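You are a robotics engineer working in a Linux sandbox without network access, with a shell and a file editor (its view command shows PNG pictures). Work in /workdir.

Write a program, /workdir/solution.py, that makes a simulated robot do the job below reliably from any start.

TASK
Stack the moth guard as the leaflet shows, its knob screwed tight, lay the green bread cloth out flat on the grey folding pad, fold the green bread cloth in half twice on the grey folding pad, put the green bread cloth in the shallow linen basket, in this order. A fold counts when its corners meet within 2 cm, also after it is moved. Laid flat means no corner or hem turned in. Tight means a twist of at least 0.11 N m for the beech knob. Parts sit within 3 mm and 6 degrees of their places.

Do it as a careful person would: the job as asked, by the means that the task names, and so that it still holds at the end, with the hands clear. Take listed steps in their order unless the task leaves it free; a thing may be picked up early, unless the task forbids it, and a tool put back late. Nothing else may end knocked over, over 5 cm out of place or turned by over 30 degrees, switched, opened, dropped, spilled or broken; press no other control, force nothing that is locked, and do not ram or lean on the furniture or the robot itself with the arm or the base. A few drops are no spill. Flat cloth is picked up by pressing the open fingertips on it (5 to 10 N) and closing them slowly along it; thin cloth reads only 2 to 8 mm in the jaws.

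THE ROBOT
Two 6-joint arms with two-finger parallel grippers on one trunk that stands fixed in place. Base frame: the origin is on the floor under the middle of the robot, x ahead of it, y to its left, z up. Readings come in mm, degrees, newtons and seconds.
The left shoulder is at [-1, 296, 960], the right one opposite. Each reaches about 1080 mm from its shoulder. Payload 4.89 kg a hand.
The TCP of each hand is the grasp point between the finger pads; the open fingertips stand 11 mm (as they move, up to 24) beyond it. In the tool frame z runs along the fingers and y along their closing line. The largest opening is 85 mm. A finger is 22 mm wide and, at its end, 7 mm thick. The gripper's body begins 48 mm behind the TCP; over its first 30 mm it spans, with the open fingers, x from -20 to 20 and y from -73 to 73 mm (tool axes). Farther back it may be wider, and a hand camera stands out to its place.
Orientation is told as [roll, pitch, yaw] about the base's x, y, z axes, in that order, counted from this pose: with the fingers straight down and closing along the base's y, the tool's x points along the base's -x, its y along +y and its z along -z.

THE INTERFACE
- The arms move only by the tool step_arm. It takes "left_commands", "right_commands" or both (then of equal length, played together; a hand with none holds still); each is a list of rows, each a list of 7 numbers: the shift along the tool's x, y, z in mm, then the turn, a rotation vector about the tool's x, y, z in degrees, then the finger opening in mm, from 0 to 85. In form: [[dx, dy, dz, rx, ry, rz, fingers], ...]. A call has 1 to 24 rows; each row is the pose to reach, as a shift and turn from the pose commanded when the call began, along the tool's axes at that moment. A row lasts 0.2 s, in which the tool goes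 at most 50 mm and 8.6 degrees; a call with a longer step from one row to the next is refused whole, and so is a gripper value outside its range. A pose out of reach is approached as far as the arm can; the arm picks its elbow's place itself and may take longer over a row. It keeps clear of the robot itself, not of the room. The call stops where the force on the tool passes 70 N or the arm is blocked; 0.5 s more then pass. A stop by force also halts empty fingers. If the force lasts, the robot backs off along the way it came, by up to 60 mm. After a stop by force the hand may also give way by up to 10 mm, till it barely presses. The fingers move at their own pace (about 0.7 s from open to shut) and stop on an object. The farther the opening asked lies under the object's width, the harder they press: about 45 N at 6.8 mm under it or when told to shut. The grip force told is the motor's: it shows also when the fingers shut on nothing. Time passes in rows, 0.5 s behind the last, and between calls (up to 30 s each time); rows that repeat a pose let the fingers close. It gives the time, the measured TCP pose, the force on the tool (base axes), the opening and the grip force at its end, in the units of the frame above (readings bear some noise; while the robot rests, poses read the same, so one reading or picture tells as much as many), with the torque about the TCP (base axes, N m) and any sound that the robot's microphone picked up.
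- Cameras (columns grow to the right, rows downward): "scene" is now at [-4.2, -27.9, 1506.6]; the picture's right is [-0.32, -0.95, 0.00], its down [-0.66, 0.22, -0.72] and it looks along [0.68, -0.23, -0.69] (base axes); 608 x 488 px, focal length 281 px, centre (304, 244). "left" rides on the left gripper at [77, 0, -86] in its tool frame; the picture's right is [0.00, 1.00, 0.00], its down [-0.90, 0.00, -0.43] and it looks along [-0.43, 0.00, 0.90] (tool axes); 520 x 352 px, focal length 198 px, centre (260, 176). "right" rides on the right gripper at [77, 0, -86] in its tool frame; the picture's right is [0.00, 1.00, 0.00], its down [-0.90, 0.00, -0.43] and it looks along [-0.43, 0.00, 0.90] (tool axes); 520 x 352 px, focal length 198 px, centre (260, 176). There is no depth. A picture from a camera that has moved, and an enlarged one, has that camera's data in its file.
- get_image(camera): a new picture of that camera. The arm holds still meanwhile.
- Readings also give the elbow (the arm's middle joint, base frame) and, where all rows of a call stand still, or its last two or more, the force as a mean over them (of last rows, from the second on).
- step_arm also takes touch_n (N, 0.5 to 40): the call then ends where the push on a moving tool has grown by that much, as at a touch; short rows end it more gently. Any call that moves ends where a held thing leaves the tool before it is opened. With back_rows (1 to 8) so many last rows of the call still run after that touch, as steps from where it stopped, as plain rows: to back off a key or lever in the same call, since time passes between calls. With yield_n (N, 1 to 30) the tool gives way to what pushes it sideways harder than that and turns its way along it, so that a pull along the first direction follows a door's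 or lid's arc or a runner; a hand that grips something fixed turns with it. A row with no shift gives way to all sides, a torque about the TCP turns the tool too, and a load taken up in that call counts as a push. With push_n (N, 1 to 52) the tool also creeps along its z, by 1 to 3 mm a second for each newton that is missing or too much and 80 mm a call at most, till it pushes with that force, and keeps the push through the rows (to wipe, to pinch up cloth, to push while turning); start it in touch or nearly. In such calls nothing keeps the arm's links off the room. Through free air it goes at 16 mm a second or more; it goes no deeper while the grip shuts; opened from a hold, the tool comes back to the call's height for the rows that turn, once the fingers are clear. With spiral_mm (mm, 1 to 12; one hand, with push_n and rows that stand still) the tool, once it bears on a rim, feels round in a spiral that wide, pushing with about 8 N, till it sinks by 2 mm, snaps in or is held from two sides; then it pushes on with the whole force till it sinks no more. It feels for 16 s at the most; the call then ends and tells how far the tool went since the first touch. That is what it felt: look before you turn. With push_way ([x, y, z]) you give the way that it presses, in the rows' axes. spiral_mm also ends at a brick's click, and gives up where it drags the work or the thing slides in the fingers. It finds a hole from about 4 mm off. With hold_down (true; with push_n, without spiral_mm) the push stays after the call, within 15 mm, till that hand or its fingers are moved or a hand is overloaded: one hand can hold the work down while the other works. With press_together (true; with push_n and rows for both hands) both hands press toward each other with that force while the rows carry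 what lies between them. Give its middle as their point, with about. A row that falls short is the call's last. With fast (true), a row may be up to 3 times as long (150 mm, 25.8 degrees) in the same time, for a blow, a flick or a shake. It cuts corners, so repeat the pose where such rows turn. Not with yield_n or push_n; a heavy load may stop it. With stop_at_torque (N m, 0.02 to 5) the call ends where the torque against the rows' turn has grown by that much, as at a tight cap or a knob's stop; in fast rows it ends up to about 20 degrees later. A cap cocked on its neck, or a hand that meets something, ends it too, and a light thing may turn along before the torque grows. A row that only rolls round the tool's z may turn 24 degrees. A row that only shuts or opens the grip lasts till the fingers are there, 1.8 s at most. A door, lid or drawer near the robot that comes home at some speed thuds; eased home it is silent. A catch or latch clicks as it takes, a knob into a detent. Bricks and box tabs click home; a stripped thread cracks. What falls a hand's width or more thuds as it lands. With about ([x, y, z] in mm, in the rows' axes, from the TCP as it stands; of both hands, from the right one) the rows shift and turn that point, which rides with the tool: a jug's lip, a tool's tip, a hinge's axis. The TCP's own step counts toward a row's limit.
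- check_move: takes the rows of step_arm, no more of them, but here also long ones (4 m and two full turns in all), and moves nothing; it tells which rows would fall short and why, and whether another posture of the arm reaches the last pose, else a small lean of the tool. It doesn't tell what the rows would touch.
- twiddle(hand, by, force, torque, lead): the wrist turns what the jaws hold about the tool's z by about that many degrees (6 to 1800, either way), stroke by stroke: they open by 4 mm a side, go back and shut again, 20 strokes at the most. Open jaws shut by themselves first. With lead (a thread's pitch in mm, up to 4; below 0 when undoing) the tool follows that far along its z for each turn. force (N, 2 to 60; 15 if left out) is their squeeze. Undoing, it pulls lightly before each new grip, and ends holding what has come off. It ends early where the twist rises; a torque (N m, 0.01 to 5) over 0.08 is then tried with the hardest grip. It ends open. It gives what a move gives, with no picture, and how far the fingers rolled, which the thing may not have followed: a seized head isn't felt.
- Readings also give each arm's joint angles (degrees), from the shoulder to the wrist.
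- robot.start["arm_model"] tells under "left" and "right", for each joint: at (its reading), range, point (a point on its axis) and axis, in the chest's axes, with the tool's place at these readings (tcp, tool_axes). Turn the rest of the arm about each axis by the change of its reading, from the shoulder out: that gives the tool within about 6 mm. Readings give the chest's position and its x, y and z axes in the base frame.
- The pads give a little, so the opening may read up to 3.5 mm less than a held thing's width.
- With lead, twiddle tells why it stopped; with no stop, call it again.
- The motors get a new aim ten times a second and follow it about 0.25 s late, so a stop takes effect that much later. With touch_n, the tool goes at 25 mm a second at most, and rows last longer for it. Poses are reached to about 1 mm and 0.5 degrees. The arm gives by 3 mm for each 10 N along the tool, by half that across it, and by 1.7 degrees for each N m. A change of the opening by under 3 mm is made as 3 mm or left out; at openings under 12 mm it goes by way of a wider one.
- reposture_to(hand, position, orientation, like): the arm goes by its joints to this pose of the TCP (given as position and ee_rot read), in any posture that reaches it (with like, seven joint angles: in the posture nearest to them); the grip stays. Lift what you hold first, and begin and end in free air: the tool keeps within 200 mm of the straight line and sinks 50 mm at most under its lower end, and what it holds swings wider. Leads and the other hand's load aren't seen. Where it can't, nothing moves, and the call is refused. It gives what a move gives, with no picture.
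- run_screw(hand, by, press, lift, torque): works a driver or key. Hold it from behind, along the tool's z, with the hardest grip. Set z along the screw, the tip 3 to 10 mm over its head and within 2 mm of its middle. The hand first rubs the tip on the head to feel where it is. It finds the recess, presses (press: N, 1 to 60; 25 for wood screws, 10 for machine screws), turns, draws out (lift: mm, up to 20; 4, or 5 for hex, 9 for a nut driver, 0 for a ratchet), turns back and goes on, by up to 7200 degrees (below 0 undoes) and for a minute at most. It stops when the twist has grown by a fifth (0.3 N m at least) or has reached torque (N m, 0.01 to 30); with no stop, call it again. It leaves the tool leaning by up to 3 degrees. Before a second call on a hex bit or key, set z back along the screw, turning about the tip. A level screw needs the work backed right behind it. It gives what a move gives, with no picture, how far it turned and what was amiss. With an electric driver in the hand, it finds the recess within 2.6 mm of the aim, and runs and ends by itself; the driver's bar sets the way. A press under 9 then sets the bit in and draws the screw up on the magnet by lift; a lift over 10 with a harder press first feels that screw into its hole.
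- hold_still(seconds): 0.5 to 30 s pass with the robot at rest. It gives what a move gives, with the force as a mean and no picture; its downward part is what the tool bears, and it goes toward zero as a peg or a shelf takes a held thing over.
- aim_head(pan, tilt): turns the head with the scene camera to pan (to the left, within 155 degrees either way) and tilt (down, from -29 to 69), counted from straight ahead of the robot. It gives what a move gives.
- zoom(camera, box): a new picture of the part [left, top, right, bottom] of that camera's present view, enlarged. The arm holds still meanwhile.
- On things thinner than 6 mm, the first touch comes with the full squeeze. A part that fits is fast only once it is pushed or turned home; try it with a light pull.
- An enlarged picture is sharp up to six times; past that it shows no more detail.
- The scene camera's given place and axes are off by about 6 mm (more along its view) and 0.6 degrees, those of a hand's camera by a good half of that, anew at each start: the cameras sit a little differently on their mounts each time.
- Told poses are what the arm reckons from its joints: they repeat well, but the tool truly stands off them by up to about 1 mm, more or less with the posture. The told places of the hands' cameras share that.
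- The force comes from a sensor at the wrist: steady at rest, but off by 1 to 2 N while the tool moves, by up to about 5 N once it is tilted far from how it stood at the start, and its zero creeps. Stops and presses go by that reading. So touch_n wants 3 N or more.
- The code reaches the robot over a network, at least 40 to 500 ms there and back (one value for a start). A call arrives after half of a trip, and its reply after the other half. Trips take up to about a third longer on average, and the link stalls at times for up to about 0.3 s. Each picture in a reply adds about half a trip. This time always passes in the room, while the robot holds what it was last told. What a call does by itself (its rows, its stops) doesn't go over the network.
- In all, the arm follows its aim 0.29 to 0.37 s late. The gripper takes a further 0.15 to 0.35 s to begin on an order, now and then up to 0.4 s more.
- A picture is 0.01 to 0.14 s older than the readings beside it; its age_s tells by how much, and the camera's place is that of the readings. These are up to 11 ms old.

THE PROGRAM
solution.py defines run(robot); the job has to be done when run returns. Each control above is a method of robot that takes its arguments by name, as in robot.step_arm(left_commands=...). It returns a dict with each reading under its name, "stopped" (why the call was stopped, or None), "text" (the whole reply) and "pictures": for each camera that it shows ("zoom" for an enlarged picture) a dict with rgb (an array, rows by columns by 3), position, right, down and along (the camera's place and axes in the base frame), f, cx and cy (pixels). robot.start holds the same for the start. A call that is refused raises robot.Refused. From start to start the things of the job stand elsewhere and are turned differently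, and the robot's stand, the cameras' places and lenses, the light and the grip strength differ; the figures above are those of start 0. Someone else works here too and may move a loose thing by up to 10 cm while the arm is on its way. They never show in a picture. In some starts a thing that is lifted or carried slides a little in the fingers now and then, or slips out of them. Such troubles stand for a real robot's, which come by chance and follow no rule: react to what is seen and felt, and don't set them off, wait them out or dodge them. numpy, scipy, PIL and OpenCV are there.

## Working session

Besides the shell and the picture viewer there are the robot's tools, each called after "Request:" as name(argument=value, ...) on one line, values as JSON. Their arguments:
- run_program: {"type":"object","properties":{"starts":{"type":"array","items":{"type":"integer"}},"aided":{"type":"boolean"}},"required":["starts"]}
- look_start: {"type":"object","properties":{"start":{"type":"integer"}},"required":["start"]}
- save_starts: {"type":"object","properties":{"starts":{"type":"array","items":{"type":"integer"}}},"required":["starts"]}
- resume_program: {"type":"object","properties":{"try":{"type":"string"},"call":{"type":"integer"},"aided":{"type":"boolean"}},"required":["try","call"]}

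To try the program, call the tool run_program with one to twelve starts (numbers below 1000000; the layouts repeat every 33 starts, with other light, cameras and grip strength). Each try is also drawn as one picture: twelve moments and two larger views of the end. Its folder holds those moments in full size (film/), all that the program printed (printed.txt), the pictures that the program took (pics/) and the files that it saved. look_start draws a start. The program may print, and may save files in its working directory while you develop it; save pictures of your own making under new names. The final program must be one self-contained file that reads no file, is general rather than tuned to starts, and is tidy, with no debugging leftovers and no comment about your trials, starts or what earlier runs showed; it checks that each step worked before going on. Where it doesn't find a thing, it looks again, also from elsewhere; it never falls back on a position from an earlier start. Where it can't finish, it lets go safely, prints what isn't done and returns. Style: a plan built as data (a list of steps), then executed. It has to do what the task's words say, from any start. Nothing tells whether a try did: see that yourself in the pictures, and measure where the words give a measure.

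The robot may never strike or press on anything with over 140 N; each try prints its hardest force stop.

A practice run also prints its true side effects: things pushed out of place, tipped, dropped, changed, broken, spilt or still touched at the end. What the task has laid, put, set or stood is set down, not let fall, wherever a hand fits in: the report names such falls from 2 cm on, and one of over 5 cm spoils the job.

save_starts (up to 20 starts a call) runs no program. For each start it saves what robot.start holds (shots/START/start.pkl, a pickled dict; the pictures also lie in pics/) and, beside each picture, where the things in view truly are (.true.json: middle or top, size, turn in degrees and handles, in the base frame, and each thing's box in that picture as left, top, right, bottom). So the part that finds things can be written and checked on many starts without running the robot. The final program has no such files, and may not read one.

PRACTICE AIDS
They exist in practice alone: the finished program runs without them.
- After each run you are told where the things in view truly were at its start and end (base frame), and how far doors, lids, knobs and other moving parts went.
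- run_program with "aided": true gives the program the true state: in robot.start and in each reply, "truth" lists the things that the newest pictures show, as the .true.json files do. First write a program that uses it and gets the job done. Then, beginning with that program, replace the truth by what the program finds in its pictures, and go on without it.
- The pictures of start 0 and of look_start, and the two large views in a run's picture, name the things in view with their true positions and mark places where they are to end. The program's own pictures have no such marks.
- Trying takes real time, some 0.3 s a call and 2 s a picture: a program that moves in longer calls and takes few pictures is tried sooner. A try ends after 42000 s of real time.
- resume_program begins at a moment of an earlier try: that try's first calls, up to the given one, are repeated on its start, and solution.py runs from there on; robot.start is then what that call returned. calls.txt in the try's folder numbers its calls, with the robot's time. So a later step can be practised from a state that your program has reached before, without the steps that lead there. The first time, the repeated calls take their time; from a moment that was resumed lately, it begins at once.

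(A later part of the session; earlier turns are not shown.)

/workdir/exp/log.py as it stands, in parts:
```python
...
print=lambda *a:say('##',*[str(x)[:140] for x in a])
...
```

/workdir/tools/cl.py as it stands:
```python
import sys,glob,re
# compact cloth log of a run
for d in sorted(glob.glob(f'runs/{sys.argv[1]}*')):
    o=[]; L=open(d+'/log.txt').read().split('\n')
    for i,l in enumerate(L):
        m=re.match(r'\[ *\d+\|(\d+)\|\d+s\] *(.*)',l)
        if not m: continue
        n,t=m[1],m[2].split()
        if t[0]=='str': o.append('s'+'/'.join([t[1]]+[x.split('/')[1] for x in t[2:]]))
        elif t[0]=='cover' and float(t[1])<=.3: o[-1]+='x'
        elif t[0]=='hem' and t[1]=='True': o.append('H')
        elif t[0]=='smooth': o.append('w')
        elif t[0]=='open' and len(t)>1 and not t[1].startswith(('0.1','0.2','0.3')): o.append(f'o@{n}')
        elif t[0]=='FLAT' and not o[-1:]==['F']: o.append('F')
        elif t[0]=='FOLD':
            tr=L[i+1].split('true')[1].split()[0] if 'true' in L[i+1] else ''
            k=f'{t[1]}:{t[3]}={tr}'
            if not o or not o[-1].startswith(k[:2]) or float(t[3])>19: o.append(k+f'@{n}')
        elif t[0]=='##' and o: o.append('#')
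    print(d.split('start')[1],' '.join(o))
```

```bash
cd /workdir && cat src/dev.py | head -61; python3 - <<'E'
import json
for s,ns in (('736',(230,231,232,254,255)),('741',(59,))):
  for l in open(f'runs/042_start{s}/calls.jsonl'):
    r=json.loads(l)
    if r['n'] in ns:
        r.pop('truth',None)
        print(s,{k:(v if len(str(v))<500 else str(v)[-300:]) for k,v in r.items() if not k.startswith('right')})
E
```

```text
# ---- dev helpers
import time as _time, json as _json
_T0=_time.time()
def _fmt(x):
    if isinstance(x,(np.ndarray,list,tuple)):
        try: return str(np.round(np.array(x,float),1).tolist()).replace(' ','').replace('.0,',',').replace('.0]',']')
        except Exception: return str(x)
    if isinstance(x,(float,np.floating)): return f"{x:.2f}"
    return str(x)
def say(*a):
    with open('log.txt','a') as f: f.write(f"[{_time.time()-_T0:4.0f}|{_N[0]}|{_N[1]:.0f}s] "+' '.join(_fmt(x) for x in a)+'\n')
_N=[0,0.0]
_call=Body.call
def _logged(self,name,**kw):
    r=_call(self,name,**kw)
    _N[0]+=1; _N[1]=self.state.get('time_s',0)
    rec={'n':_N[0],'name':name,'opt':{k:v for k,v in kw.items() if 'commands' not in k}}
    rec.update({k:v for k,v in r.items() if k not in('pictures','text')})
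    with open('calls.jsonl','a') as f: f.write(_json.dumps(rec,default=lambda o:np.asarray(o).tolist())+'\n')
    for t in {t['name'] for t in r.get('truth') or []}: _SEEN[t]=[x for x in r['truth'] if x['name']==t]
    for k,p in r['pictures'].items():
        nm=f"p{_N[0]:03d}_{kw.get('camera',k)[0]}{'z' if k=='zoom' else ''}"
        cv2.imwrite(nm+'.png',np.ascontiguousarray(p['rgb'][...,::-1]))
        meta={a:b for a,b in p.items() if a!='rgb'}; meta['truth']=r.get('truth'); meta['offset']=self.camera_offset.get(kw.get('camera')); meta['hand']=kw.get('camera'); meta['state']={a:b for a,b in self.state.items() if a.startswith(('left_','right_'))}
        _json.dump(meta,open(nm+'.json','w'),default=lambda o:np.asarray(o).tolist())
    if r['stopped'] and 'asked' not in r['stopped']: say('STOP',name,r['stopped'][:150])
    for k,v in r.items():
        if 'out of reach' in k or 'itself' in k: say('SHORT',k[:30],str(v)[:110])
    return r
Body.call=_logged
_SEEN={}
def truth(b,name):
    t=[t for t in b.state.get('truth',[]) if t['name']==name]
    if t: _SEEN[name]=t
    return t or _SEEN.get(name,[])
def brief(b,h,tag=''):
    s=b.state
    say(tag,h[0],'p',s[h+'_position'],'F',s[h+'_wrist_force'],'w',s[h+'_grip_width'],'gf',s[h+'_grip_force'],[l[:70] for l in s['text'].split('\n') if not l.startswith(('left_','right_','chest','head','time_s','left joints','right joints','taken','stopped in','stops so'))])
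def cloth(b,tag=''):
    for t in truth(b,'green bread cloth'):
        c=np.array(t['own_corners'])
        say(tag,'open',t['lies_open'],'top',t['top_z'],c,'sides',[int(norm(c[i]-c[(i+1)%4])) for i in range(4)])
        return c
def zoom_at(b,cam,ref,p,half):
    c=ref.pixel(p); h=ref.f*half/((np.array(p)-ref.position)@ref.axes[2]); asp=ref.size[0]/ref.size[1]
    box=[c[0]-h*asp,c[1]-h,c[0]+h*asp,c[1]+h]
    box=[float(np.clip(v,0,ref.size[i%2])) for i,v in enumerate(box)]
    return Picture(b.call('zoom',camera=cam,box=box)['pictures']['zoom'])
def true_pad(b):
    f=truth(b,'moth guard foot')[0]; z0=f['foot_top_z'][0]-8.5
    p=truth(b,'grey folding pad')
    if p: return np.array(p[0]['top']),p[0]['yaw']+90
    t=truth(b,'moth guard board')[0]; yaw=t['yaw']+90
    return at_height(np.array(t['centre'])+heading(yaw)*45-heading(yaw+90)*346,z0),yaw
_init=Body.__init__
def _init2(self,robot):
    for h in HANDS+("scene",):
        if h not in robot.start['pictures']: robot.start['pictures'][h]=robot.get_image(camera=h)['pictures'][h]
    _init(self,robot)
Body.__init__=_init2
736 {'n': 230, 'name': 'step_arm', 'opt': {'stop_at_torque': 0.07}, 'stopped': 'stopped in row 3 (left hand): the torque grew by the amount asked; the commanded pose is now the measured one', 'time_s': 535.1, 'left_position': [835.2, -34.6, 921.7], 'left_ee_rot': [0.3, -0.1, 122.4], 'left_wrist_force': [-0.7, 0.3, -1.7], 'left_moment': [-0.03, -0.1, -0.08], 'left_grip_width': 32.0, 'left_grip_force': 42.6, 'left_joint angles': [21.8, 72.4, 0.0, 6.6, 78.7, 89.8, 144.2], 'left_elbow': [434.0, 263.0, 1089.1], "left joints allow a turn about the tool's z of": [320.0, -30.0], 'chest position': [-0.1, 0.0, 960.0], 'chest axes': [[1.0, 0.0, 0.0], [0.0, 1.0, 0.0], [0.0, 0.0, 1.0]], 'head pan, tilt': [-14.6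, 44.8], 'stopped in row 3 (left hand)': 'the torque grew by the amount asked; the commanded pose is now the measured one'}
736 {'n': 231, 'name': 'twiddle', 'opt': {'hand': 'left', 'by': 240, 'torque': 0.18, 'lead': 1.0}, 'stopped': 'the twist at the wrist rose to the torque asked for', 'time_s': 548.7, 'left_position': [835.5, -34.2, 921.9], 'left_ee_rot': [0.7, 0.2, 97.5], 'left_wrist_force': [0.6, 0.4, -1.3], 'left_mean force': [0.06, 0.74, -1.53], 'left_moment': [-0.05, 0.09, 0.04], 'left_grip_width': 47.2, 'left_grip_force': 0.1, 'left_joint angles': [21.6, 74.8, 0.0, 1.3, 75.6, 89.5, 119.2], 'left_elbow': [439.1, 262.0, 1071.0], 'chest position': [-0.1, 0.0, 960.0], 'chest axes': [[1.0, 0.0, 0.0], [0.0, 1.0, 0.0], [0.0, 0.0, 1.0]], 'head pan, tilt': [-14.6, 44.8], 'fingers rolled': 7.0, 'strokes': 2}
736 {'n': 232, 'name': 'step_arm', 'opt': {}, 'stopped': None, 'time_s': 549.8, 'left_position': [833.5, -33.8, 931.9], 'left_ee_rot': [0.6, 0.3, 97.5], 'left_wrist_force': [-0.2, 0.3, -0.8], 'left_moment': [-0.01, -0.02, 0.05], 'left_grip_width': 47.2, 'left_grip_force': 0.1, 'left_joint angles': [21.7, 74.2, 0.0, 1.1, 74.9, 89.5, 119.2], 'left_elbow': [438.1, 263.0, 1075.9], 'left hand out of reach, approached as far as the arm can': 'row 1 (row 1: joint 3 at its end (1 is at the shoulder); short by 22.0 mm and 0.0 degrees)', "left joints allow a turn about the tool's z of": [290.0, -50.0], 'chest position': [-0.2, 0.0, 960.0], 'chest axes': [[1.0, 0.0, 0.0001], [0.0, 1.0, 0.0], [-0.0001, 0.0, 1.0]], 'head pan, tilt': [-14.6, 44.8]}
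736 {'n': 254, 'name': 'twiddle', 'opt': {'hand': 'left', 'by': 240, 'torque': 0.18, 'lead': 1.0}, 'stopped': 'the twist at the wrist rose to the torque asked for', 'time_s': 614.1, 'left_position': [834.9, -37.4, 924.9], 'left_ee_rot': [0.0, 0.0, 122.1], 'left_wrist_force': [1.1, 0.7, -1.2], 'left_mean force': [0.85, 0.83, -1.48], 'left_moment': [-0.1, 0.17, 0.05], 'left_grip_width': 47.2, 'left_grip_force': 0.1, 'left_joint angles': [22.0, 73.2, 0.0, 4.5, 77.7, 90.0, 144.1], 'left_elbow': [435.0, 261.1, 1083.0], 'chest position': [-0.1, 0.0, 960.0], 'chest axes': [[1.0, 0.0, 0.0], [0.0, 1.0, 0.0], [0.0, 0.0, 1.0]], 'head pan, tilt': [-14.6, 44.8], 'fingers rolled': 0.0, 'strokes': 2}
736 {'n': 255, 'name': 'step_arm', 'opt': {}, 'stopped': None, 'time_s': 615.2, 'left_position': [833.7, -37.0, 934.4], 'left_ee_rot': [-0.1, 0.1, 122.1], 'left_wrist_force': [0.4, 1.5, -1.1], 'left_moment': [-0.19, 0.06, 0.05], 'left_grip_width': 47.2, 'left_grip_force': 0.1, 'left_joint angles': [22.0, 74.1, 0.0, 1.3, 75.5, 90.0, 144.1], 'left_elbow': [436.1, 260.2, 1076.9], 'left hand out of reach, approached as far as the arm can': 'row 1 (row 1: joint 3 at its end (1 is at the shoulder); short by 20.0 mm and 0.0 degrees)', "left joints allow a turn about the tool's z of": [310.0, -30.0], 'chest position': [-0.1, 0.0, 960.0], 'chest axes': [[1.0, 0.0, 0.0001], [0.0, 1.0, 0.0], [-0.0001, 0.0, 1.0]], 'head pan, tilt': [-14.6, 44.8]}
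741 {'n': 59, 'name': 'step_arm', 'opt': {}, 'stopped': None, 'time_s': 105.6, 'left_position': [876.1, -207.3, 979.4], 'left_ee_rot': [3.3, 46.7, 156.3], 'left_wrist_force': [0.5, -1.6, -1.7], 'left_moment': [0.02, -0.1, 0.16], 'left_grip_width': 84.8, 'left_grip_force': 0.1, 'left_joint angles': [30.4, 66.2, 0.0, 32.5, 145.5, 91.6, -175.4], 'left_elbow': [392.1, 216.9, 1132.0], 'left hand out of reach, approached as far as the arm can': 'row 10 (row 10: joint 6 at its end (1 is at the shoulder); short by 19.0 mm and 5.0 degrees)', "left joints allow a turn about the tool's z of": [0.0, -350.0], 'chest position': [0.3, 0.0, 959.9], 'chest axes': [[1.0, -0.0001, -0.0001], [0.0001, 1.0, 0.0], [0.0001, 0.0, 1.0]], 'head pan, tilt': [-11.9, 43.0]}
```

```bash
cd /workdir && cat src/f_cloth.py
```

```text
# ---------------------------------------------------------------- the cloth

class Cloth:
    """Handles the cloth. Hands are placed by their tips; a hand's yaw is the way in which the cloth leaves it."""

    TIP = 20.0
    OVERHANG = 16.0
    GAP = 3.5
    INSET = 14.0

    def __init__(self, room):
        self.room, self.body = room, room.body
        self.side = 358.0
        self.splay = {"left": 45, "right": 45}
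        self.lean = {"left": 48, "right": 48}
        self.edge = None

    def tip(self, hand):
        p, axes = self.body.aim[hand]
        return p + self.TIP * axes[:, 2]

    def span(self):
        return norm(self.tip("left") - self.tip("right"))

    def holds(self, hand):
        return self.body.opening[hand] == 0 and self.body.width(hand) > 1.0

    def check_hold(self, *hands):
        if not all(map(self.holds, hands)):
            raise Miss("the cloth has slipped from the jaws")

    def stance(self, hand, tip, yaw, opening=30):
        """The least leaning pose that brings a hand's tip to a place, and how easy it is."""
        radial, options = bearing(tip - self.body.reach[hand].base), []
        for lean in range(0, 73, 4):
            for aside in (0, 20, -20, 40) if lean else (0,):
                axes = tool_axes(yaw, lean, radial + aside)
                pose = tip - self.TIP * axes[:, 2], axes
                options.append((pose, self.room.ease(hand, [pose], opening)))
                if options[-1][1] > 6:
                    return options[-1]
        return max(options, key=lambda option: option[1])

    def carry(self, *stops, **options):
        """Moves through stops that map hands to (tip, yaw)."""
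        ways = {hand: [(*self.stance(hand, *stop[hand])[0], None) for stop in stops] for hand in stops[0]}
        return self.body.travel(ways, **options)

    def abreast(self, middle, span, yaw):
        """A stop with both hands side by side, facing a bearing."""
        return {hand: (middle + side * span / 2 * heading(yaw + 90), yaw - side * self.splay[hand])
                for hand, side in SIDES.items()}

    def lip(self, hand, place, opening=0, yaw=None, lean=None):
        """The row that puts the lower fingertip at a place, with one finger above the other and the camera outward."""
        yaw = self.edge.yaw if yaw is None else yaw
        axes = tool_axes(yaw - 90 * SIDES[hand], self.lean[hand] if lean is None else lean, yaw)
        return place + axes @ [0, SIDES[hand] * opening / 2, -finger_length(opening)], axes, opening

    def feel_edge(self):
        """Finds the table's near edge with both hands, and how far they can lean there."""
        room, body, pad, points = self.room, self.body, self.room.pad, []
        for hand, side in SIDES.items():
            def row(x, z):
                return self.lip(hand, pad.at(x, 140 * side, z), 60, pad.yaw, 42)
            for x in -pad.half - np.array([38, 70, 100]):
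                room.hop(hand, *row(x, 12))
                if not body.go(hand, *row(x, -10), touch_n=4, pace=4)["stopped"]:
                    break
            if not body.go(hand, *row(x + 48, -10), touch_n=3, pace=2)["stopped"]:
                raise Miss("the table's edge is not beside the pad")
            points.append(at_height(pad.at(0, 140 * side) + body.pose(hand)[0] - row(0, 0)[0], room.z))
            body.go(hand, body.aim[hand][0] - 15 * pad.x)
        self.edge = Frame(np.mean(points, 0), bearing(points[0] - points[1]) - 90)
        room.park(*HANDS)
        if abs(self.edge.yaw - pad.yaw) > 2.5:
            raise Miss("the table's edge does not run along the pad")
        for hand, side in SIDES.items():
            for self.lean[hand] in (48, 45, 42, 39, 36, 32):
                way = [self.lip(hand, self.edge.at(x, y * side, z), opening)
                       for y in (65 + 65 * side, 190) for x, z, opening in ((-44, 250, 0), (-44, 10, 0), (-38, -26, 70))]
                if body.reaches(hand, room.over(hand, *way[0]) + way):
                    break

    def overview(self):
        """The cloth's outline; it is looked for on the pad first and then to both sides."""
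        room = self.room
        for y in (0, -330, 200):
            outline = Outline(room.sweep(room.pad.at(0, y)), room.pad.at(0, y, 2))
            if outline.area > 8000:
                return outline
        raise Miss("the cloth is not in sight")

    def setting(self, hand, place, yaw, opening, shift=0.0):
        """The least leaning pose that sets the fingertips on the table and can slide them, and how easy it is."""
        options = []
        for lean in sorted(range(-40, 41, 8), key=abs):
            axes = tool_axes(yaw, lean)
            p = at_height(place, self.room.z) - axes @ [11 * np.sign(lean), 0, finger_length(opening)]
            options.append(((p, axes), min(4, self.room.ease(hand, [(p, axes), (p + shift, axes)], opening))))
        return max(options, key=lambda option: option[1])

    def hover(self, places, opening, shift=0.0):
        """Brings open fingertips over the cloth; places maps hands to (place, yaw)."""
        poses = {hand: self.setting(hand, *places[hand], opening, shift)[0] for hand in places}
        self.body.travel({hand: self.room.over(hand, p + 24 * UP, axes, opening) for hand, (p, axes) in poses.items()})

    def press(self, *hands):
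        """Sets the hovering fingertips on the cloth."""
        for hand in hands:
            if not self.body.go(hand, self.body.aim[hand][0] - 40 * UP, touch_n=4, pace=4)["stopped"]:
                raise Miss("the fingers have missed the table")

    def glide(self, hands, pivot, *stops):
        """Slides and turns the cloth under the fingertips, so that a point of it passes stops (place, angle);
        then lifts them."""
        body, track = self.body, [(np.zeros(3), 0.0)]
        for place, angle in stops:
            shift, turned = track[-1]
            track += [(shift + min(1, 1.6 * t) * (at_height(place - pivot, 0) - shift), turned + t * (angle - turned))
                      for t in np.linspace(0, 1, 2 + int(abs(angle - turned) / 7.5))[1:]]
        ways = {h: [(pivot + shift + turn(UP, angle) @ (body.aim[h][0] - pivot), turn(UP, angle) @ body.aim[h][1], None)
                    for shift, angle in track[1:]] for h in hands}
        body.travel(ways, pace=14, push_n=4, push_way=(-UP @ body.aim[hands[-1]][1]).tolist())
        with suppress(Slip):
            body.travel({h: [(body.aim[h][0] + 40 * UP, None, None)] for h in hands})

    def swivel(self, middle, angle, place, rest):
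        """Turns the cloth about its middle at a place, and slides it on to where it is to rest."""
        self.hover({"right": (middle, self.edge.yaw - 90 * round(angle / 240))}, 85)
        self.press("right")
        self.glide(["right"], middle, (place, angle), (rest, angle))

    def sight_end(self, hands, left, right):
        """Where the cloth's two near corners lie. One that is hidden is taken to be as far off as the other."""
        pictures, yaw, errors = [self.body.look(h) for h in hands], bearing(left - right) - 90, []
        for picture, corner, side in ((pictures[0], left, 1), (pictures[-1], right, -1)):
            with suppress(Miss):
                errors.append(near_corner(picture, corner, yaw, side) - corner)
        return (left + errors[0], right + errors[-1]) if errors else (left, right)

    def offer(self, left, right, y, overhang=OVERHANG):
        """Slides the end between two corners out over the table's edge; gives the width of that end."""
        end, width = Frame((left + right) / 2, bearing(left - right) - 90), norm(left - right)
        wide = width > 0.75 * self.side
        across = {h: side * (width / 2 - 52) for h, side in SIDES.items()} if wide else {"right": 0}
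        self.hover({h: (end.at(58, a), end.yaw) for h, a in across.items()}, 60 if wide else 85)
        left, right = self.sight_end(across, left, right)
        self.press(*across)
        self.glide(list(across), (left + right) / 2, (self.edge.at(-overhang, y), self.edge.yaw + 90 - bearing(left - right)))
        return norm(left - right)

    def clamp(self, across, overhang=OVERHANG):
        """Scoops the overhang up with the lower fingers, outward against a corner that droops, and shuts the jaws on it;
        across maps hands to places."""
        room, body, edge, gap = self.room, self.body, self.edge, self.GAP

        def rows(hand, way):
            return [self.lip(hand, edge.at(-x, across[hand] + y * SIDES[hand], z), opening) for x, y, z, opening in way]
        under = [(overhang + 16, -9, 25, 70), (overhang + 16, -9, -22, 70), (overhang, -9, -30, 70), (gap, -9, -30, 70)]
        body.travel({h: room.over(h, *rows(h, under)[0], height=110) + rows(h, under[1:]) for h in across})
        rise = [(gap, -8, -23, 62), (gap + 2, -3, -18, 56), (gap + 4, 3, -14, 50), (gap + 4, 5, -8, 42), (gap + 1, 3, -2, 34),
                (gap, 0, 2, 26), (2, 0, 3, 17), (1, 0, 3, 8)] + 3 * [(1, 0, 3, 0)]
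        body.travel({h: rows(h, rise) for h in across})
        self.check_hold(*across)
        self.splay = {h: 90 for h in HANDS}

    def release(self, *hands):
        body = self.body
        body.travel({h: [(None, None, 56), (body.aim[h][0] + 70 * UP - 30 * body.aim[h][1][:, 2], None, None)]
                     for h in hands}, pace=20)

    def let_go(self):
        """Puts the cloth down on the pad if a hand may hold it, and takes both hands away."""
        room, body, pad = self.room, self.body, self.room.pad
        shut = [h for h in HANDS if body.opening[h] == 0 and body.width(h) < 20]
        for hand in HANDS:
            if hand not in shut:
                if pad.local(self.tip(hand))[0] < 25 - pad.half and self.tip(hand)[2] < room.z + 50:
                    body.go(hand, body.aim[hand][0] - 35 * pad.x + 8 * UP)
                room.park(hand)
        if any(self.tip(h)[2] > room.z + 25 or pad.local(self.tip(h))[0] < -200 for h in shut):
            span = np.clip(self.span(), 160, 220) * (len(shut) - 1)
            body.travel({h: [(body.aim[h][0] + 150 * (self.tip(h)[2] < room.z + 150) * UP, None, None)] for h in shut})
            stops = [self.abreast(pad.at(x, 20, z), span, pad.yaw) for x, z in ((-150, 500), (-70, 450), (-50, 300), (-70, 40))]
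            self.carry(*({h: stop[h] for h in shut} for stop in stops), pace=30)
        if shut:
            self.release(*shut)
            room.park(*HANDS)


class Spreader(Cloth):
    """Lays the cloth out flat: it finds corners by letting it hang, and lays it down from two of them."""

    BLUNT = 8.5

    def grab_heap(self, outline):
        """The right hand takes the cloth wherever it is thickest."""
        room, body = self.room, self.body
        depth = ndimage.distance_transform_edt(outline.mask & (self.edge.local(outline.plan.xy)[..., 0] > 0))
        inner = outline.plan.xy[depth > 0.8 * depth.max()]
        grips = [self.stance("right", at_height(random.choice(inner), room.z + 5), random.uniform(-30, 60), 60)
                 for _ in range(8)]
        p, axes = max(grips, key=lambda grip: min(grip[1], 6) - grip[0][1][2, 2])[0]
        room.hop("right", p + 90 * UP, axes, 56)
        body.travel({"right": [(p + z * UP, None, None) for z in range(44, -16, -4)]}, touch_n=3)
        body.go("right", opening=0, push_n=5)
        self.check_hold("right")
        body.go("right", body.reach["right"].nearest(p + 200 * UP, axes))

    def sight_lowest(self, taker, holder, yaw, level):
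        """The lowest tip of the hanging cloth, seen from three sides and from so high that the table is behind it."""
        room, body = self.room, self.body
        aim = at_height(self.tip(holder), level)
        for _ in range(4):
            self.check_hold(holder)
            pictures = []
            for turned in (-33, 33, 0):
                room.hop(taker, aim + 95 * UP - 175 * heading(yaw + turned), tool_axes(yaw + turned, 52), 85, height=0)
                pictures.append(body.look(taker, aim, 135))
            tip = lowest_tip(pictures, self.tip(holder), room.z + 60)
            lowest = aim[2] + 110 if tip is None else tip[2]
            if lowest > self.tip(holder)[2] - 80:
                break
            if lowest < room.z + 165:
                self.carry({holder: (self.tip(holder) + (room.z + 220 - lowest) * UP, -45 * SIDES[holder])})
                lowest = room.z + 220
            elif -75 < lowest - aim[2] < 25:
                return tip
            aim[2] = lowest + 15
        raise Miss("the cloth does not hang from the hand")

    def take_lowest(self, taker, holder, height, length):
        """One hand lifts the cloth and the other takes its lowest point."""
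        room, body = self.room, self.body
        place = room.pad.at(-110, 40, height)
        yaw, level = bearing(place - body.reach[taker].base) - 8 * SIDES[taker], place[2] - length
        self.carry({holder: (place, -45 * SIDES[holder])})
        for bite, depth in ((14, 9), (22, 4), (30, 0)):
            tip = self.sight_lowest(taker, holder, yaw, level)
            goal, level = tip + bite * UP, tip[2] + 15
            axes = max((tool_axes(yaw + turned, lean) for turned in (0, 15, -15) for lean in (74, 62)), key=lambda a: min(
                6, room.ease(taker, [(goal - back * a[:, 2] - 34 * UP, a) for back in (4, 80)], 70)))
            grip = goal - depth * axes[:, 2]
            nearer = body.reach[taker].nearest(grip, axes, 8) - grip
            if norm(nearer) > 1:
                body.go(holder, body.aim[holder][0] + nearer, pace=12)
            below = grip + nearer - 34 * UP
            body.travel({taker: [(below - 70 * axes[:, 2], axes, 70), (below, None, None),
                                 (below + 34 * UP, None, None), (None, None, None), (None, None, 0)]}, pace=30)
            if self.holds(taker):
                self.splay[taker] = 70
                return
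            body.travel({taker: [(None, None, 70), (below, None, None), (below - 70 * axes[:, 2], None, None)]})
        raise Miss("the lowest corner of the cloth eludes the jaws")

    def hand_over(self, holder):
        """Both hands come level and one lets go."""
        room, body = self.room, self.body
        self.carry(self.abreast(room.pad.at(-110, 40 + 50 * SIDES[holder], 560), min(self.span() - 15, 220), room.pad.yaw))
        body.go(holder, opening=85)
        room.park(holder)

    def stretch(self, start, yaw, length):
        """Lifts the cloth by both grips, ready to be laid from a place, and draws it taut between them."""
        middle = start - 0.45 * length * heading(yaw) + (length + 70) * UP
        span = min(self.span() - 25, 380)
        self.carry(self.abreast(middle, span, wrap(yaw, 180)), pace=32)
        self.check_hold(*HANDS)
        self.carry(self.abreast(middle, min(span + 200, 1.45 * self.side), wrap(yaw, 180)), pace=4.5, touch_n=3)
        self.check_hold(*HANDS)

    def lay(self, start, yaw, length, way, slack=0):
        """Lowers the stretched cloth from a place and draws it a way along the pad, so that it trails toward a bearing.
        It sinks slowly at first, so that its corners are swept back. Near the table the right hand comes inward by some slack."""
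        span, facing, stops = self.span() - 10, wrap(yaw, 180), []
        curve = [(-0.03, 1.2), (0, 1.05), (0.2, 0.97), (0.42, 0.85), (0.62, 0.69), (0.79, 0.48), (0.9, 0.28)]
        for x, z in [*(np.array(curve) * [way, length]), (way, 10)]:
            inward = slack * (z < 70)
            middle = start - x * heading(yaw) + z * UP + inward / 2 * heading(facing + 90)
            stops.append(self.abreast(middle, span - inward, facing))
        self.carry(*stops, pace=32)
        self.check_hold(*HANDS)

    def corner_toward(self, outline, way):
        """The outline's corner that juts out farthest toward a bearing: its tip and the way inward."""
        tip = outline.rim[np.argmax(outline.rim @ heading(way)[:2])]
        for corner in outline.corners:
            if norm(corner.tip - tip) < 25:
                return at_height(corner.tip, self.room.z), bearing(corner.inward)
        near = outline.plan.xy[outline.mask & (np.linalg.norm(outline.plan.xy - tip, axis=-1) < 45)]
        return at_height(tip, self.room.z), bearing(near.mean(0) - tip)

    def pinch(self, tip, inward):
        """The right hand takes a corner: one finger stands beside its hem, and the other pushes the cloth against it."""
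        body = self.body
        for opening, inset, beyond in ((38, 15, 3), (50, 22, 3), (44, 48, 0), (50, 72, -8)):
            place = tip + inset * heading(inward + 45) + (opening / 2 - beyond) * heading(inward - 45)
            self.hover({"right": (place, inward + 45)}, opening)
            self.press("right")
            p, axes = body.aim["right"]
            with suppress(Slip):
                body.play({"right": [(p, axes, opening), (p, axes, 0)]}, push_n=8, push_way=(-UP @ axes).tolist())
                body.go("right", p + 12 * UP, pace=4)
                if body.width("right") > 1.4:
                    self.splay["right"] = 90
                    return
            body.go("right", p + 12 * UP, opening=30)
        raise Miss("a corner of the cloth eludes the jaws")

    def take_diagonal(self):
        """The hands take the lowest point in turn until they hold opposite corners."""
        for _ in range(3):
            for taker, holder in (HANDS[::-1], HANDS):
                self.hand_over(taker)
                self.take_lowest(taker, holder, 660, 410)
            if self.span() > 1.05 * self.side:
                return

    def pick_up(self, outline):
        """Gets opposite corners into the hands. Of the corners that lie open, it begins with the one across from
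        the worst; if there is none, it begins anywhere."""
        quad = Quad(outline, self.edge.yaw)
        worst = quad.corners[np.argmax(quad.blunt), :2]
        corners = [corner for corner in outline.corners if self.edge.local(corner.tip)[0] > 12 and min(corner.length.values()) > 80
                   and self.setting("right", corner.tip, bearing(corner.inward) + 45, 40)[1] > 0]
        if corners:
            corner = max(corners, key=lambda c: norm(c.tip - worst))
            self.pinch(at_height(corner.tip, self.room.z), bearing(corner.inward))
            self.body.go("right", at_height(outline.middle, self.room.z + 330) - 90 * self.edge.x, tool_axes(45))
            self.take_lowest("left", "right", 660, 410)
        else:
            self.grab_heap(outline)
            self.take_lowest("left", "right", 520, 200)
        if self.span() < 1.05 * self.side:
            self.take_diagonal()

    def take_neighbours(self):
        """Gets two neighbouring corners into the hands, by way of a triangle laid down from two opposite ones."""
        yaw = self.room.pad.yaw + 215
        start = self.room.pad.at(-30, 0) + 232 * heading(yaw)
        self.stretch(start, yaw, 0.7 * self.side)
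        self.lay(start, yaw, 0.59 * self.side, 240, slack=80)
        self.release("right")
        outline = self.overview()
        offsets = outline.rim - self.tip("left")[:2]
        apart = np.linalg.norm(offsets, axis=1)
        angles = np.degrees(np.arctan2(offsets[:, 1], offsets[:, 0]))
        self.pinch(*self.corner_toward(outline, angles[apart > 0.6 * apart.max()].min() - 35))
        self.splay["left"] = 0

    def spread(self):
        """Once the cloth hangs open, lays it down with its held hem over the table's edge, where that falls open."""
        pad, edge = self.room.pad, self.edge
        start = pad.at(70, -10)
        for _ in range(5):
            self.stretch(start, edge.yaw, self.side - 20)
            tips = [self.tip(h) for h in HANDS]
            length = sheet_length(self.body.look("scene", np.mean(tips, 0) - 200 * UP, 300), *tips)
            if length:
                self.lay(start, edge.yaw, length, edge.local(start)[0] + max(74, length - 255))
                return self.release("right")
            self.take_diagonal()
            self.take_neighbours()
        raise Miss("the cloth does not hang open")

    def draw_back(self, outline):
        """Draws the part that hangs over the table's edge up onto the pad. The left hand lets go once the right
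        one has the cloth under its fingers."""
        body, edge, quad = self.body, self.edge, Quad(outline, self.edge.yaw)
        places = edge.local(outline.plan.xy)
        inner = places[ndimage.distance_transform_edt(outline.mask & (places[..., 0] > 0)) > 42]
        if not len(inner):
            raise Miss("too little of the cloth lies on the table")
        askew = wrap(bearing(quad.corners[3] - quad.corners[2]) - 90 - edge.yaw)
        hem, length = quad.corners[2:].mean(0), quad.sides[2]
        if abs(askew) > 35 or abs(length / self.side - 1) > 0.07:
            askew, hem, length = 0, edge.at(inner[:, 0].max() + 42, (inner[:, 1].min() + inner[:, 1].max()) / 2), self.side
        goal = edge.at(np.clip(edge.local(hem)[0] + 14, length + 20, length + 30), -10)
        place = edge.at(*inner[np.argmin(np.linalg.norm(inner - edge.local(hem), axis=1))])
        self.hover({"right": (place, edge.yaw + askew)}, 70, at_height(goal - hem, 0))
        self.press("right")
        if body.opening["left"] == 0:
            touching = body.aim["right"][0]
            body.go("right", touching - 4 * UP)
            self.release("left")
            self.room.park("left")
            with suppress(Slip):
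                body.go("right", touching)
        self.glide(["right"], hem, (goal, -askew))

    def smooth(self, tip, outward):
        """Wipes a corner that stands up outward and presses it down."""
        self.hover({"right": (tip - 44 * outward, wrap(bearing(outward), 180))}, 0, 38 * outward)
        self.press("right")
        p = self.body.pose("right")[0]
        self.body.travel({"right": [(p + x * outward + z * UP, None, None) for x, z in ((0, 3), (38, 3), (38, -3), (38, 24))]},
                         pace=7)

    def bluntness(self, outline):
        """How much of its most blunt corner is missing, if the cloth is spread out; otherwise infinity."""
        quad = Quad(outline, self.edge.yaw)
        spread = (quad.sides.min() > 0.88 * self.side and np.ptp(quad.sides) < 24 and quad.skew < 18
                  and np.abs(quad.tips - quad.corners).max() < 24 and quad.ragged < 20 and min(quad.hems) > 0.6)
        return quad.blunt.max() if spread else math.inf

    def take_hem(self, outline):
        """Takes the corners of the near hem; tells whether that lies straight enough for it."""
        edge = self.edge
        for left, right in permutations([at_height(corner.tip, self.room.z) for corner in outline.corners], 2):
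            if (abs(norm(left - right) / self.side - 1) < 0.06 and abs(wrap(bearing(left - right) - 90 - edge.yaw)) < 25
                    and edge.local(left)[0] < edge.local(outline.middle)[0] - 70):
                half = self.offer(left, right, -15) / 2 - self.INSET
                self.clamp({h: side * half - 15 for h, side in SIDES.items()})
                self.body.travel({h: [(self.body.aim[h][0] + 90 * UP + 20 * edge.x, None, None)] for h in HANDS}, pace=24)
                return True
        return False

    def flatten(self):
        """Spreads the cloth until it lies flat. A corner that stands up is smoothed. For one that is turned in,
        the cloth is first laid anew, since pressing would set the crease."""
        edge = self.edge
        self.room.posts.pop("cloth", None)
        lays = relays = draws = wipes = 0
        while True:
            outline = self.overview()
            overhangs = edge.local(outline.rim)[:, 0].min() < 2
            if self.body.opening["left"] == 0 or overhangs and draws < 2:
                draws += 1
                self.draw_back(outline)
                continue
            bluntness = math.inf if overhangs else self.bluntness(outline)
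            if bluntness < (6, 7, self.BLUNT)[wipes]:
                return
            if bluntness < (20 if relays else 11.5, 11.5, 0)[wipes]:
                wipes += 1
                quad = Quad(outline, edge.yaw)
                for tip in quad.tips[quad.blunt > 6]:
                    self.smooth(tip, unit(tip - quad.middle))
                continue
            if lays == 4:
                raise Miss("the cloth does not come to lie flat")
            relays += 1
            if relays > 1 or not self.take_hem(outline):
                relays = 0
                self.pick_up(outline)
                self.take_neighbours()
            self.spread()
            lays, draws, wipes = lays + 1, 0, 0
```

```bash
cd /workdir && cat src/g_fold.py; python3 tools/cl.py 042 | cut -c1-420
```

```text
class Folder(Spreader):
    """Folds the cloth and puts it away. Its near end is slid over the table's edge, so that the jaws get all layers."""

    TOLERANCE = {2: 18, 4: 19}
    SPINE = 26.0

    def __init__(self, room):
        super().__init__(room)
        self.sizes = {}

    def dangle(self, hand, frame, place, least):
        """The least leaning row in which a hand holds the cloth at a place in a frame."""
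        rows = [self.lip(hand, frame.at(*place), 0, frame.yaw, lean) for lean in range(least, 69, 4)]
        return max(rows, key=lambda row: min(6, self.body.reach[hand].margin(*row[:2])))

    def withdraw(self):
        """Opens both hands and draws their lower fingers out from under the hem."""
        ways, back = {}, -self.edge.x
        for hand, side in SIDES.items():
            p, axes = self.body.aim[hand]
            p = p + 13 * side * axes[:, 1]
            ways[hand] = [(p + shift, None, 30) for shift in (0, 0, 0, 40 * back + 6 * UP, 65 * back + 50 * UP)]
        self.body.travel(ways, pace=14)

    def double(self, quad, length, y, layers, lead):
        """Hangs the cloth by its near end, draws its lower half onto the pad and lays the upper half back on that.
        The hands end ahead of the lower hem by a lead (x, y), since the held hem falls back when it is let go."""
        body, edge = self.body, self.edge
        width = self.offer(*quad.corners[:2], y)
        half = width / 2 - self.INSET

        def move(frame, way, wider=0.0, **options):
            body.travel({h: [self.dangle(h, frame, (x, side * (half + wider), z), self.lean[h]) for x, z in way]
                         for h, side in SIDES.items()}, **options)
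            self.check_hold(*HANDS)
        self.clamp({h: y + side * half for h, side in SIDES.items()})
        track = Frame(edge.at(0, y), edge.yaw)
        move(track, [(10, 50)])
        move(track, [(10, 50)], 9, touch_n=3, pace=0.6)
        half = max(half, self.span() / 2 - 1)
        move(track, [(46, length - 40), (36, length + 10), (-39, length + 10), (-39, length - 100)], pace=30)
        hem = 275 - 0.655 * length
        move(track, [(56, length - 105), (190, 0.62 * length), (275, 0.48 * length), (245, 0.38 * length),
                     (hem + 110, 0.3 * length), (hem + 72, 0.2 * length)], pace=22)
        left, right = (track.at(hem + 10, side * width / 2, layers) for side in SIDES.values())
        for way in ([(11, 58)], [(3, 34), (0, 9 + 2 * layers), (-3, 9 + 2 * layers)]):
            left, right = self.sight_end(HANDS, left, right)
            end = Frame(at_height((left + right) / 2, self.room.z), bearing(left - right) - 90)
            move(Frame(end.at(*lead), end.yaw), way, pace=14)
        self.withdraw()
        self.room.park("left")

    def misfit(self, quad, layers):
        """About how far the corners of the folded cloth are apart, from how much larger it is than it should be."""
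        width, depth = self.sizes[layers]
        if layers == 2 and quad.sides[0] < quad.sides[1]:
            width, depth = depth, width
        excess = np.abs(quad.sides - [width, depth, width, depth])
        halved = np.array([width, depth]) < 0.75 * self.side
        return max(norm(excess.reshape(2, 2).max(0) * (1 + halved)), quad.blunt.max(), quad.ragged)

    def inspect(self, layers, outline=None, allowance=0):
        quad = Quad(outline or self.overview(), self.edge.yaw)
        if self.misfit(quad, layers) > self.TOLERANCE[layers] + allowance:
            raise Undone("the corners of the cloth do not meet")
        return quad

    def fold_once(self):
        outline = self.overview()
        if self.bluntness(outline) > self.BLUNT + 1.5:
            raise Undone("the cloth does not lie flat")
        quad = Quad(outline, self.edge.yaw)
        length = quad.sides[1::2].mean()
        self.sizes[2] = quad.sides[2] + 2, length / 2 - 1
        self.double(quad, length - 3, -15, 1, (self.OVERHANG + 14, -5.5))
        self.inspect(2)

    def fold_again(self):
        """Turns the strip end-on, which may bend it until it is hung up, and doubles it."""
        edge, quad = self.edge, self.inspect(2)
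        width, length = sorted(quad.sides.reshape(2, 2).mean(0))
        self.sizes[4] = width + 2, length / 2 - 2
        if quad.sides[0] > quad.sides[1]:
            self.swivel(quad.middle, edge.yaw + 95 - quad.yaw, *(edge.at(length / 2 + x, 40) for x in (-8, 6)))
            quad = self.inspect(2, allowance=18)
        self.double(quad, length - 3, 72, 2, (self.OVERHANG + 13.5 + 0.4 * (48 - self.lean["right"]), 2.5))
        self.inspect(4)

    def swing_in(self, floor, length):
        """Swings the hanging cloth about the basket's far rim, so that its layers slide back into line,
        lets it sag to the floor and draws its end off the rim."""
        body, rim, height, radius = self.body, self.room.basket.half - 4, BASKET_HEIGHT - 4, length - 38
        way = [(rim + 46, length + 70, 15, 20), (rim + 46, height + radius, 15, 20)]
        for angle, slack, lean in ((80, 0, 15), (55, 8, 15), (30, 22, 36), (8, 18, 42)):
            x, z, _ = (radius - slack) * heading(angle)
            way.append((rim - x, height + z, lean, 20))
        for x, z, lean, pace in way + [(rim - length - 12, 55, 36, 6), (max(50 - rim, -length / 2), 12, 18, 20)]:
            body.travel({"right": [self.dangle("right", floor, (x, 0, z), lean)]}, pace=pace)
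        self.check_hold("right")

    def stow(self):
        """Carries the folded cloth by its last crease and draws it over the basket's far rim onto its floor."""
        room, body, edge = self.room, self.body, self.edge
        room.find_basket()
        quad = self.inspect(4)
        if edge.local(quad.middle)[1] < -room.pad.half:
            raise Undone("the cloth has left the pad")
        if quad.hems[0] > quad.hems[2]:
            self.swivel(quad.middle, edge.yaw + 185 - quad.yaw, edge.at(160, 20), edge.at(130, 0))
            quad = self.inspect(4)
        self.offer(*quad.corners[:2], 0, self.SPINE)
        self.clamp({"right": 0}, self.SPINE)
        length = quad.sides[1] - self.SPINE + self.GAP
        way = [(edge, (10, 0, 60), 38), (edge, (65, 0, length), 15), (edge, (85, 0, length + 90), 15),
               (room.basket, (-30, 0, length + 90), 15)]
        body.travel({"right": [self.dangle("right", *stop) for stop in way]}, pace=24)
        room.see_basket(body.look("right"))
        floor = Frame(at_height(room.basket.centre, room.z + 5), room.basket.yaw)
        self.swing_in(floor, length)
        p, axes = body.aim["right"]
        body.travel({"right": [(p - t * (70 * axes[:, 2] + 10 * floor.x), None, 18) for t in (0, 0, 0, 1)]}, pace=12)
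        picture = room.view("right", floor.centre, 400, 190)
        room.see_basket(picture)
        quad = self.inspect(4, Outline(picture, floor.at(0, 0, 4)))
        if np.abs(room.basket.local(quad.corners)).max() > room.basket.half:
            raise Undone("the cloth lies over the basket's rim")
        room.park(*HANDS)
727 s502/23/17 s287/22/18 F 2:17=[11,13]@360 4:8=9@397 4:53=48@433 # 2:313=[9,23]@438 # # s519/13/15 # # s519/20/20 s308/20/22 o@638 H s350/20/21 o@670 w o@677 s494/22/19 s422/22/66x s519/21/20 s313/20/16 o@769 s519/11/14 s317/10/14 F w F 2:8=[10,15]@874
728 s519/13/16 s291/13/17 o@312 s519/21/19 s292/23/18x s513/9/14 s298/9/14 o@476 s502/18/14 s332/18/10 o@531 s491/52/15 s329/45/19x s519/17/23 s290/16/21x s519/6/13 s304/5/16x s519/19/14 s295/20/12 F w F o@714 # o@719 H s345/24/18 F w F 2:10=[5,16]@789 4:8=34@826
729 s519/11/7 s328/11/17 F 2:8=[9,9]@360 4:6=10@397
732 s519/19/15 s316/19/16 o@321 w F 2:13=[3,7]@358 2:30=[4,7]@370 4:8=7@395
734 s510/21/17 s303/20/26 o@333 s519/7/23 s336/6/16 F 2:9=[7,12]@431 2:32=[7,12]@443 4:11=16@468
736 s519/11/10 s313/11/21x s519/14/12 s287/13/18 F 2:8=[10,11]@461 4:10=9@498
740 s519/15/9 s319/16/18x s519/7/23 s315/7/17 F 2:5=[6,7]@470 4:13=12@507
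741 s520/17/21 s288/15/40 F w F w F 2:7=[2,3]@282 2:20=[3,3]@294 4:9=15@319 4:21=17@355 # 2:332=[8,9]@360 # # s506/19/27 s328/6/22x s515/11/21 s287/11/18 s519/24/16 s354/24/67x s516/15/12 s298/14/12 o@588 s504/8/19 s479/8/41x s519/34/23 s300/35/12x s519/22/21 s284/24/23x s511/16/21 s449/16/36x s517/20/20 s272/20/28 o@791 w F 2:11=[9,18]@828 4:8=24@865
742 s519/12/26 s333/14/15 F 2:13=[11,13]@344 4:6=11@381
744 s519/14/17 s312/14/11 F 2:10=[3,15]@400 4:12=11@437
745 o@288 s503/19/8 s309/19/12 o@343 s482/42/19 s275/40/25 F 2:16=[9,10]@433 4:7=9@470
747 s519/6/15 s292/7/37x s519/14/15 s325/15/41 o@334 s519/17/24 s318/16/18 F 2:16=[6,11]@440 4:9=16@477
```

```bash
cd /workdir; cat tools/trace.py; python3 tools/trace.py 042_736:505-535 042_744:444-474 | cut -c1-200
```

```text
import sys,re; sys.path.insert(0,'tools')
from lib import *
g=load('a_base.py'); globals().update(g)
# trace.py run:lo-hi ... corners and hand tips in the edge frame
for a in sys.argv[1:]:
    r,w=a.split(':'); d='runs/'+r.replace('_','_start'); ns=[n for x in w.split(',') for n in range(int(x.split('-')[0]),int(x.split('-')[-1])+1)]
    l=open(d+'/state.txt').readlines()[-1]; m=re.search(r"'edge':_fr\(np.array\((\[.*?\])\),([-\d.e]+)",l); E=Frame(np.array(eval(m[1])),float(m[2])); print(a,re.search(r"'lean':(\{.*?\})",l)[1])
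    f=lambda p:','.join(f'{v:.0f}' for v in (*E.local(p),p[2]-E.centre[2]))
    for l in open(d+'/calls.jsonl'):
        r=json.loads(l)
        if r['n'] in ns:
            t=[t for t in r.get('truth') or [] if 'own_corners' in t]; o=[]
            for h in HANDS:
                ax=Rotation.from_euler('xyz',r[h+'_ee_rot'],degrees=True).as_matrix()@FINGERS_DOWN if h+'_ee_rot' in r else None
                if ax is not None: o.append(f"{h[0].upper()} {f(np.array(r[h+'_position'])+24*ax[:,2])} w{r[h+'_grip_width']:.1f}")
            print(r['n'],*o,'|',*([f(np.array(c)) for c in t[0]['own_corners']] if t else []))
042_736:505-535 {'left':48,'right':48}
505 L -114,810,308 w85.2 R 140,74,11 w85.2 | 48,-21,1 55,-17,6 47,-14,5 48,-22,3
506 L -114,810,308 w85.2 R 140,74,-9 w85.2 | 48,-21,1 55,-17,6 47,-14,5 48,-22,3
507 L -114,810,308 w85.2 R 157,27,-9 w85.5 | 268,-43,1 264,-36,6 263,-44,5 270,-43,3
508 L -114,810,307 w85.2 R 129,-0,-9 w85.2 | 215,100,1 207,97,6 215,95,5 215,101,3
509 L -114,810,307 w85.2 R 129,-0,29 w85.2 | 214,100,1 207,97,6 215,95,5 215,101,3
510 L -114,810,308 w85.2 R 201,-4,330 w85.2 | 214,100,1 207,97,6 215,95,5 215,101,3
511 | 214,100,1 207,97,6 215,95,5 215,101,3
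512 L -114,810,307 w85.2 R 238,-6,358 w85.2 | 214,100,1 207,97,6 215,95,5 215,101,3
513 | 214,100,1 207,97,6 215,95,5 215,101,3
514 L -114,810,308 w85.2 R 97,7,10 w85.2 | 214,100,1 207,97,6 215,95,5 215,101,3
515 | 214,100,1 207,97,6 215,95,5 215,101,3
516 L -114,810,308 w85.2 R 97,7,-9 w85.2 | 214,100,1 207,97,6 215,95,5 215,101,3
517 L -114,810,307 w85.2 R 33,4,-9 w85.2 | 155,90,1 148,87,6 155,84,5 156,91,3
518 L -114,810,308 w85.2 R 32,4,30 w85.2 | 155,90,1 148,87,6 155,84,5 155,91,3
519 L -114,810,308 w85.2 R 26,9,-12 w70.5 | 155,90,1 148,87,6 155,84,5 155,91,3
520 L -114,810,308 w85.2 R -0,-0,4 w8.1 | 152,90,1 143,87,6 152,85,5 152,91,3
521 L -114,810,308 w85.2 R 96,-47,256 w6.8 | 47,-27,92 69,10,109 82,-12,87 71,-9,86
522 L -114,810,307 w85.2 R 169,-372,296 w6.8 | 131,-336,130 156,-308,149 165,-329,127 157,-325,126
523 | 134,-329,131 161,-306,149 167,-327,127 159,-323,127
524 L -114,810,307 w85.2 R 364,-405,235 w6.8 | 346,-379,63 362,-355,83 379,-371,64 370,-369,62
525 L -114,810,308 w85.2 R 364,-406,169 w6.8 | 338,-381,1 358,-351,19 371,-372,1 362,-366,1
526 L -114,810,307 w85.2 R 297,-395,167 w6.8 | 331,-368,12 347,-322,30 360,-340,12 356,-335,12
527 L -114,810,307 w85.2 R 253,-389,141 w6.8 | 338,-366,17 351,-312,39 370,-329,25 365,-326,24
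528 L -114,810,307 w85.2 R 232,-386,97 w6.8 | 332,-364,12 356,-309,40 368,-326,23 365,-323,23
529 L -114,810,307 w85.2 R 215,-383,61 w7.2 | 344,-363,17 353,-308,47 371,-325,36 368,-321,35
530 L -114,810,307 w85.2 R 147,-372,60 w6.8 | 283,-339,6 276,-294,8 293,-305,7 292,-303,6
531 L -114,810,307 w85.2 R 120,-368,17 w6.8 | 267,-334,6 266,-292,8 281,-303,7 280,-302,6
532 L -114,810,307 w85.2 R 89,-363,83 w17.9 | 267,-334,6 265,-291,8 281,-303,7 280,-301,6
533 L -114,810,307 w85.2 R 200,-318,288 w84.8 | 267,-334,6 265,-291,8 281,-303,7 280,-301,6
534 | 267,-334,6 265,-291,8 281,-303,7 280,-301,6
535 L -114,810,307 w85.2 R -178,-146,306 w84.8 | 267,-334,6 265,-291,8 281,-303,7 280,-301,6
042_744:444-474 {'left':48,'right':42}
444 L -164,824,309 w85.3 R 147,65,11 w85.3 | 53,-19,2 62,-24,0 57,-22,4 58,-23,3
445 L -164,824,309 w85.3 R 147,65,-9 w85.3 | 53,-19,2 62,-24,0 57,-22,5 58,-23,3
446 L -164,824,309 w85.3 R 160,23,-10 w85.3 | 262,-49,2 267,-40,0 265,-44,5 265,-43,3
447 L -164,824,309 w85.3 R 132,1,-10 w85.7 | 218,94,2 209,99,0 213,97,5 213,98,3
448 L -164,824,309 w85.3 R 131,0,29 w85.3 | 218,94,2 209,99,0 213,97,5 213,98,3
449 L -164,824,309 w85.3 R 198,-1,328 w85.3 | 218,94,2 209,99,0 213,97,5 213,98,3
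450 | 218,94,2 209,99,0 213,97,5 213,98,3
451 L -164,824,309 w85.3 R 237,-1,354 w85.3 | 218,94,2 209,99,0 213,97,5 213,98,3
452 | 218,94,2 209,99,0 213,97,5 213,98,3
453 L -164,824,309 w85.3 R 92,-2,12 w85.3 | 218,94,2 209,99,0 213,97,5 213,98,3
454 | 218,94,2 209,99,0 213,97,5 213,98,3
455 L -164,824,309 w85.3 R 92,-2,-9 w85.3 | 218,94,2 209,99,0 213,97,5 213,98,3
456 L -164,824,309 w85.3 R 30,-1,-9 w85.3 | 165,84,2 156,91,0 158,89,5 159,88,3
457 L -164,824,309 w85.3 R 30,-1,28 w85.3 | 165,84,2 156,91,0 158,89,5 159,88,3
458 L -164,824,309 w85.3 R 28,8,-15 w70.4 | 165,84,2 156,91,0 158,89,5 159,88,3
459 L -164,824,309 w85.3 R -0,-0,6 w5.1 | 157,85,2 148,91,0 150,89,5 151,89,3
460 L -164,824,309 w85.3 R 101,-67,254 w4.1 | 91,-18,82 75,-33,90 92,-11,95 93,-16,86
461 L -164,824,309 w85.3 R 161,-404,298 w4.1 | 156,-357,126 139,-374,134 156,-350,138 157,-356,130
462 | 162,-353,126 146,-368,133 164,-346,139 165,-352,130
463 L -164,824,309 w85.3 R 363,-434,237 w4.1 | 358,-388,65 343,-404,73 360,-380,77 361,-387,69
464 L -164,824,309 w85.3 R 363,-434,172 w4.1 | 360,-387,0 346,-399,7 364,-376,12 366,-382,4
465 L -164,824,309 w85.3 R 296,-426,168 w4.1 | 342,-363,11 334,-383,16 356,-350,23 357,-353,17
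466 L -164,824,309 w85.3 R 251,-421,142 w4.1 | 344,-369,13 335,-389,21 358,-345,25 358,-347,21
467 L -164,824,309 w85.3 R 230,-417,98 w4.1 | 333,-382,8 332,-396,19 361,-343,18 362,-344,14
468 L -164,824,309 w85.3 R 214,-415,62 w4.1 | 346,-382,13 341,-397,25 366,-345,28 365,-348,23
469 L -164,824,309 w85.3 R 145,-407,59 w4.1 | 287,-372,5 283,-374,5 290,-334,7 291,-335,5
470 L -164,824,309 w85.3 R 113,-403,18 w4.4 | 267,-371,5 262,-371,5 269,-331,7 270,-333,5
471 L -164,824,309 w85.3 R 82,-399,82 w18.4 | 267,-371,5 262,-371,5 269,-332,7 270,-333,5
472 L -164,824,309 w85.3 R 186,-355,286 w85.3 | 267,-371,5 262,-371,5 269,-332,7 270,-333,5
473 | 267,-371,5 262,-371,5 269,-332,7 270,-333,5
474 L -164,824,309 w85.3 R -96,-133,305 w85.3 | 267,-371,5 262,-371,5 269,-332,7 270,-333,5
```

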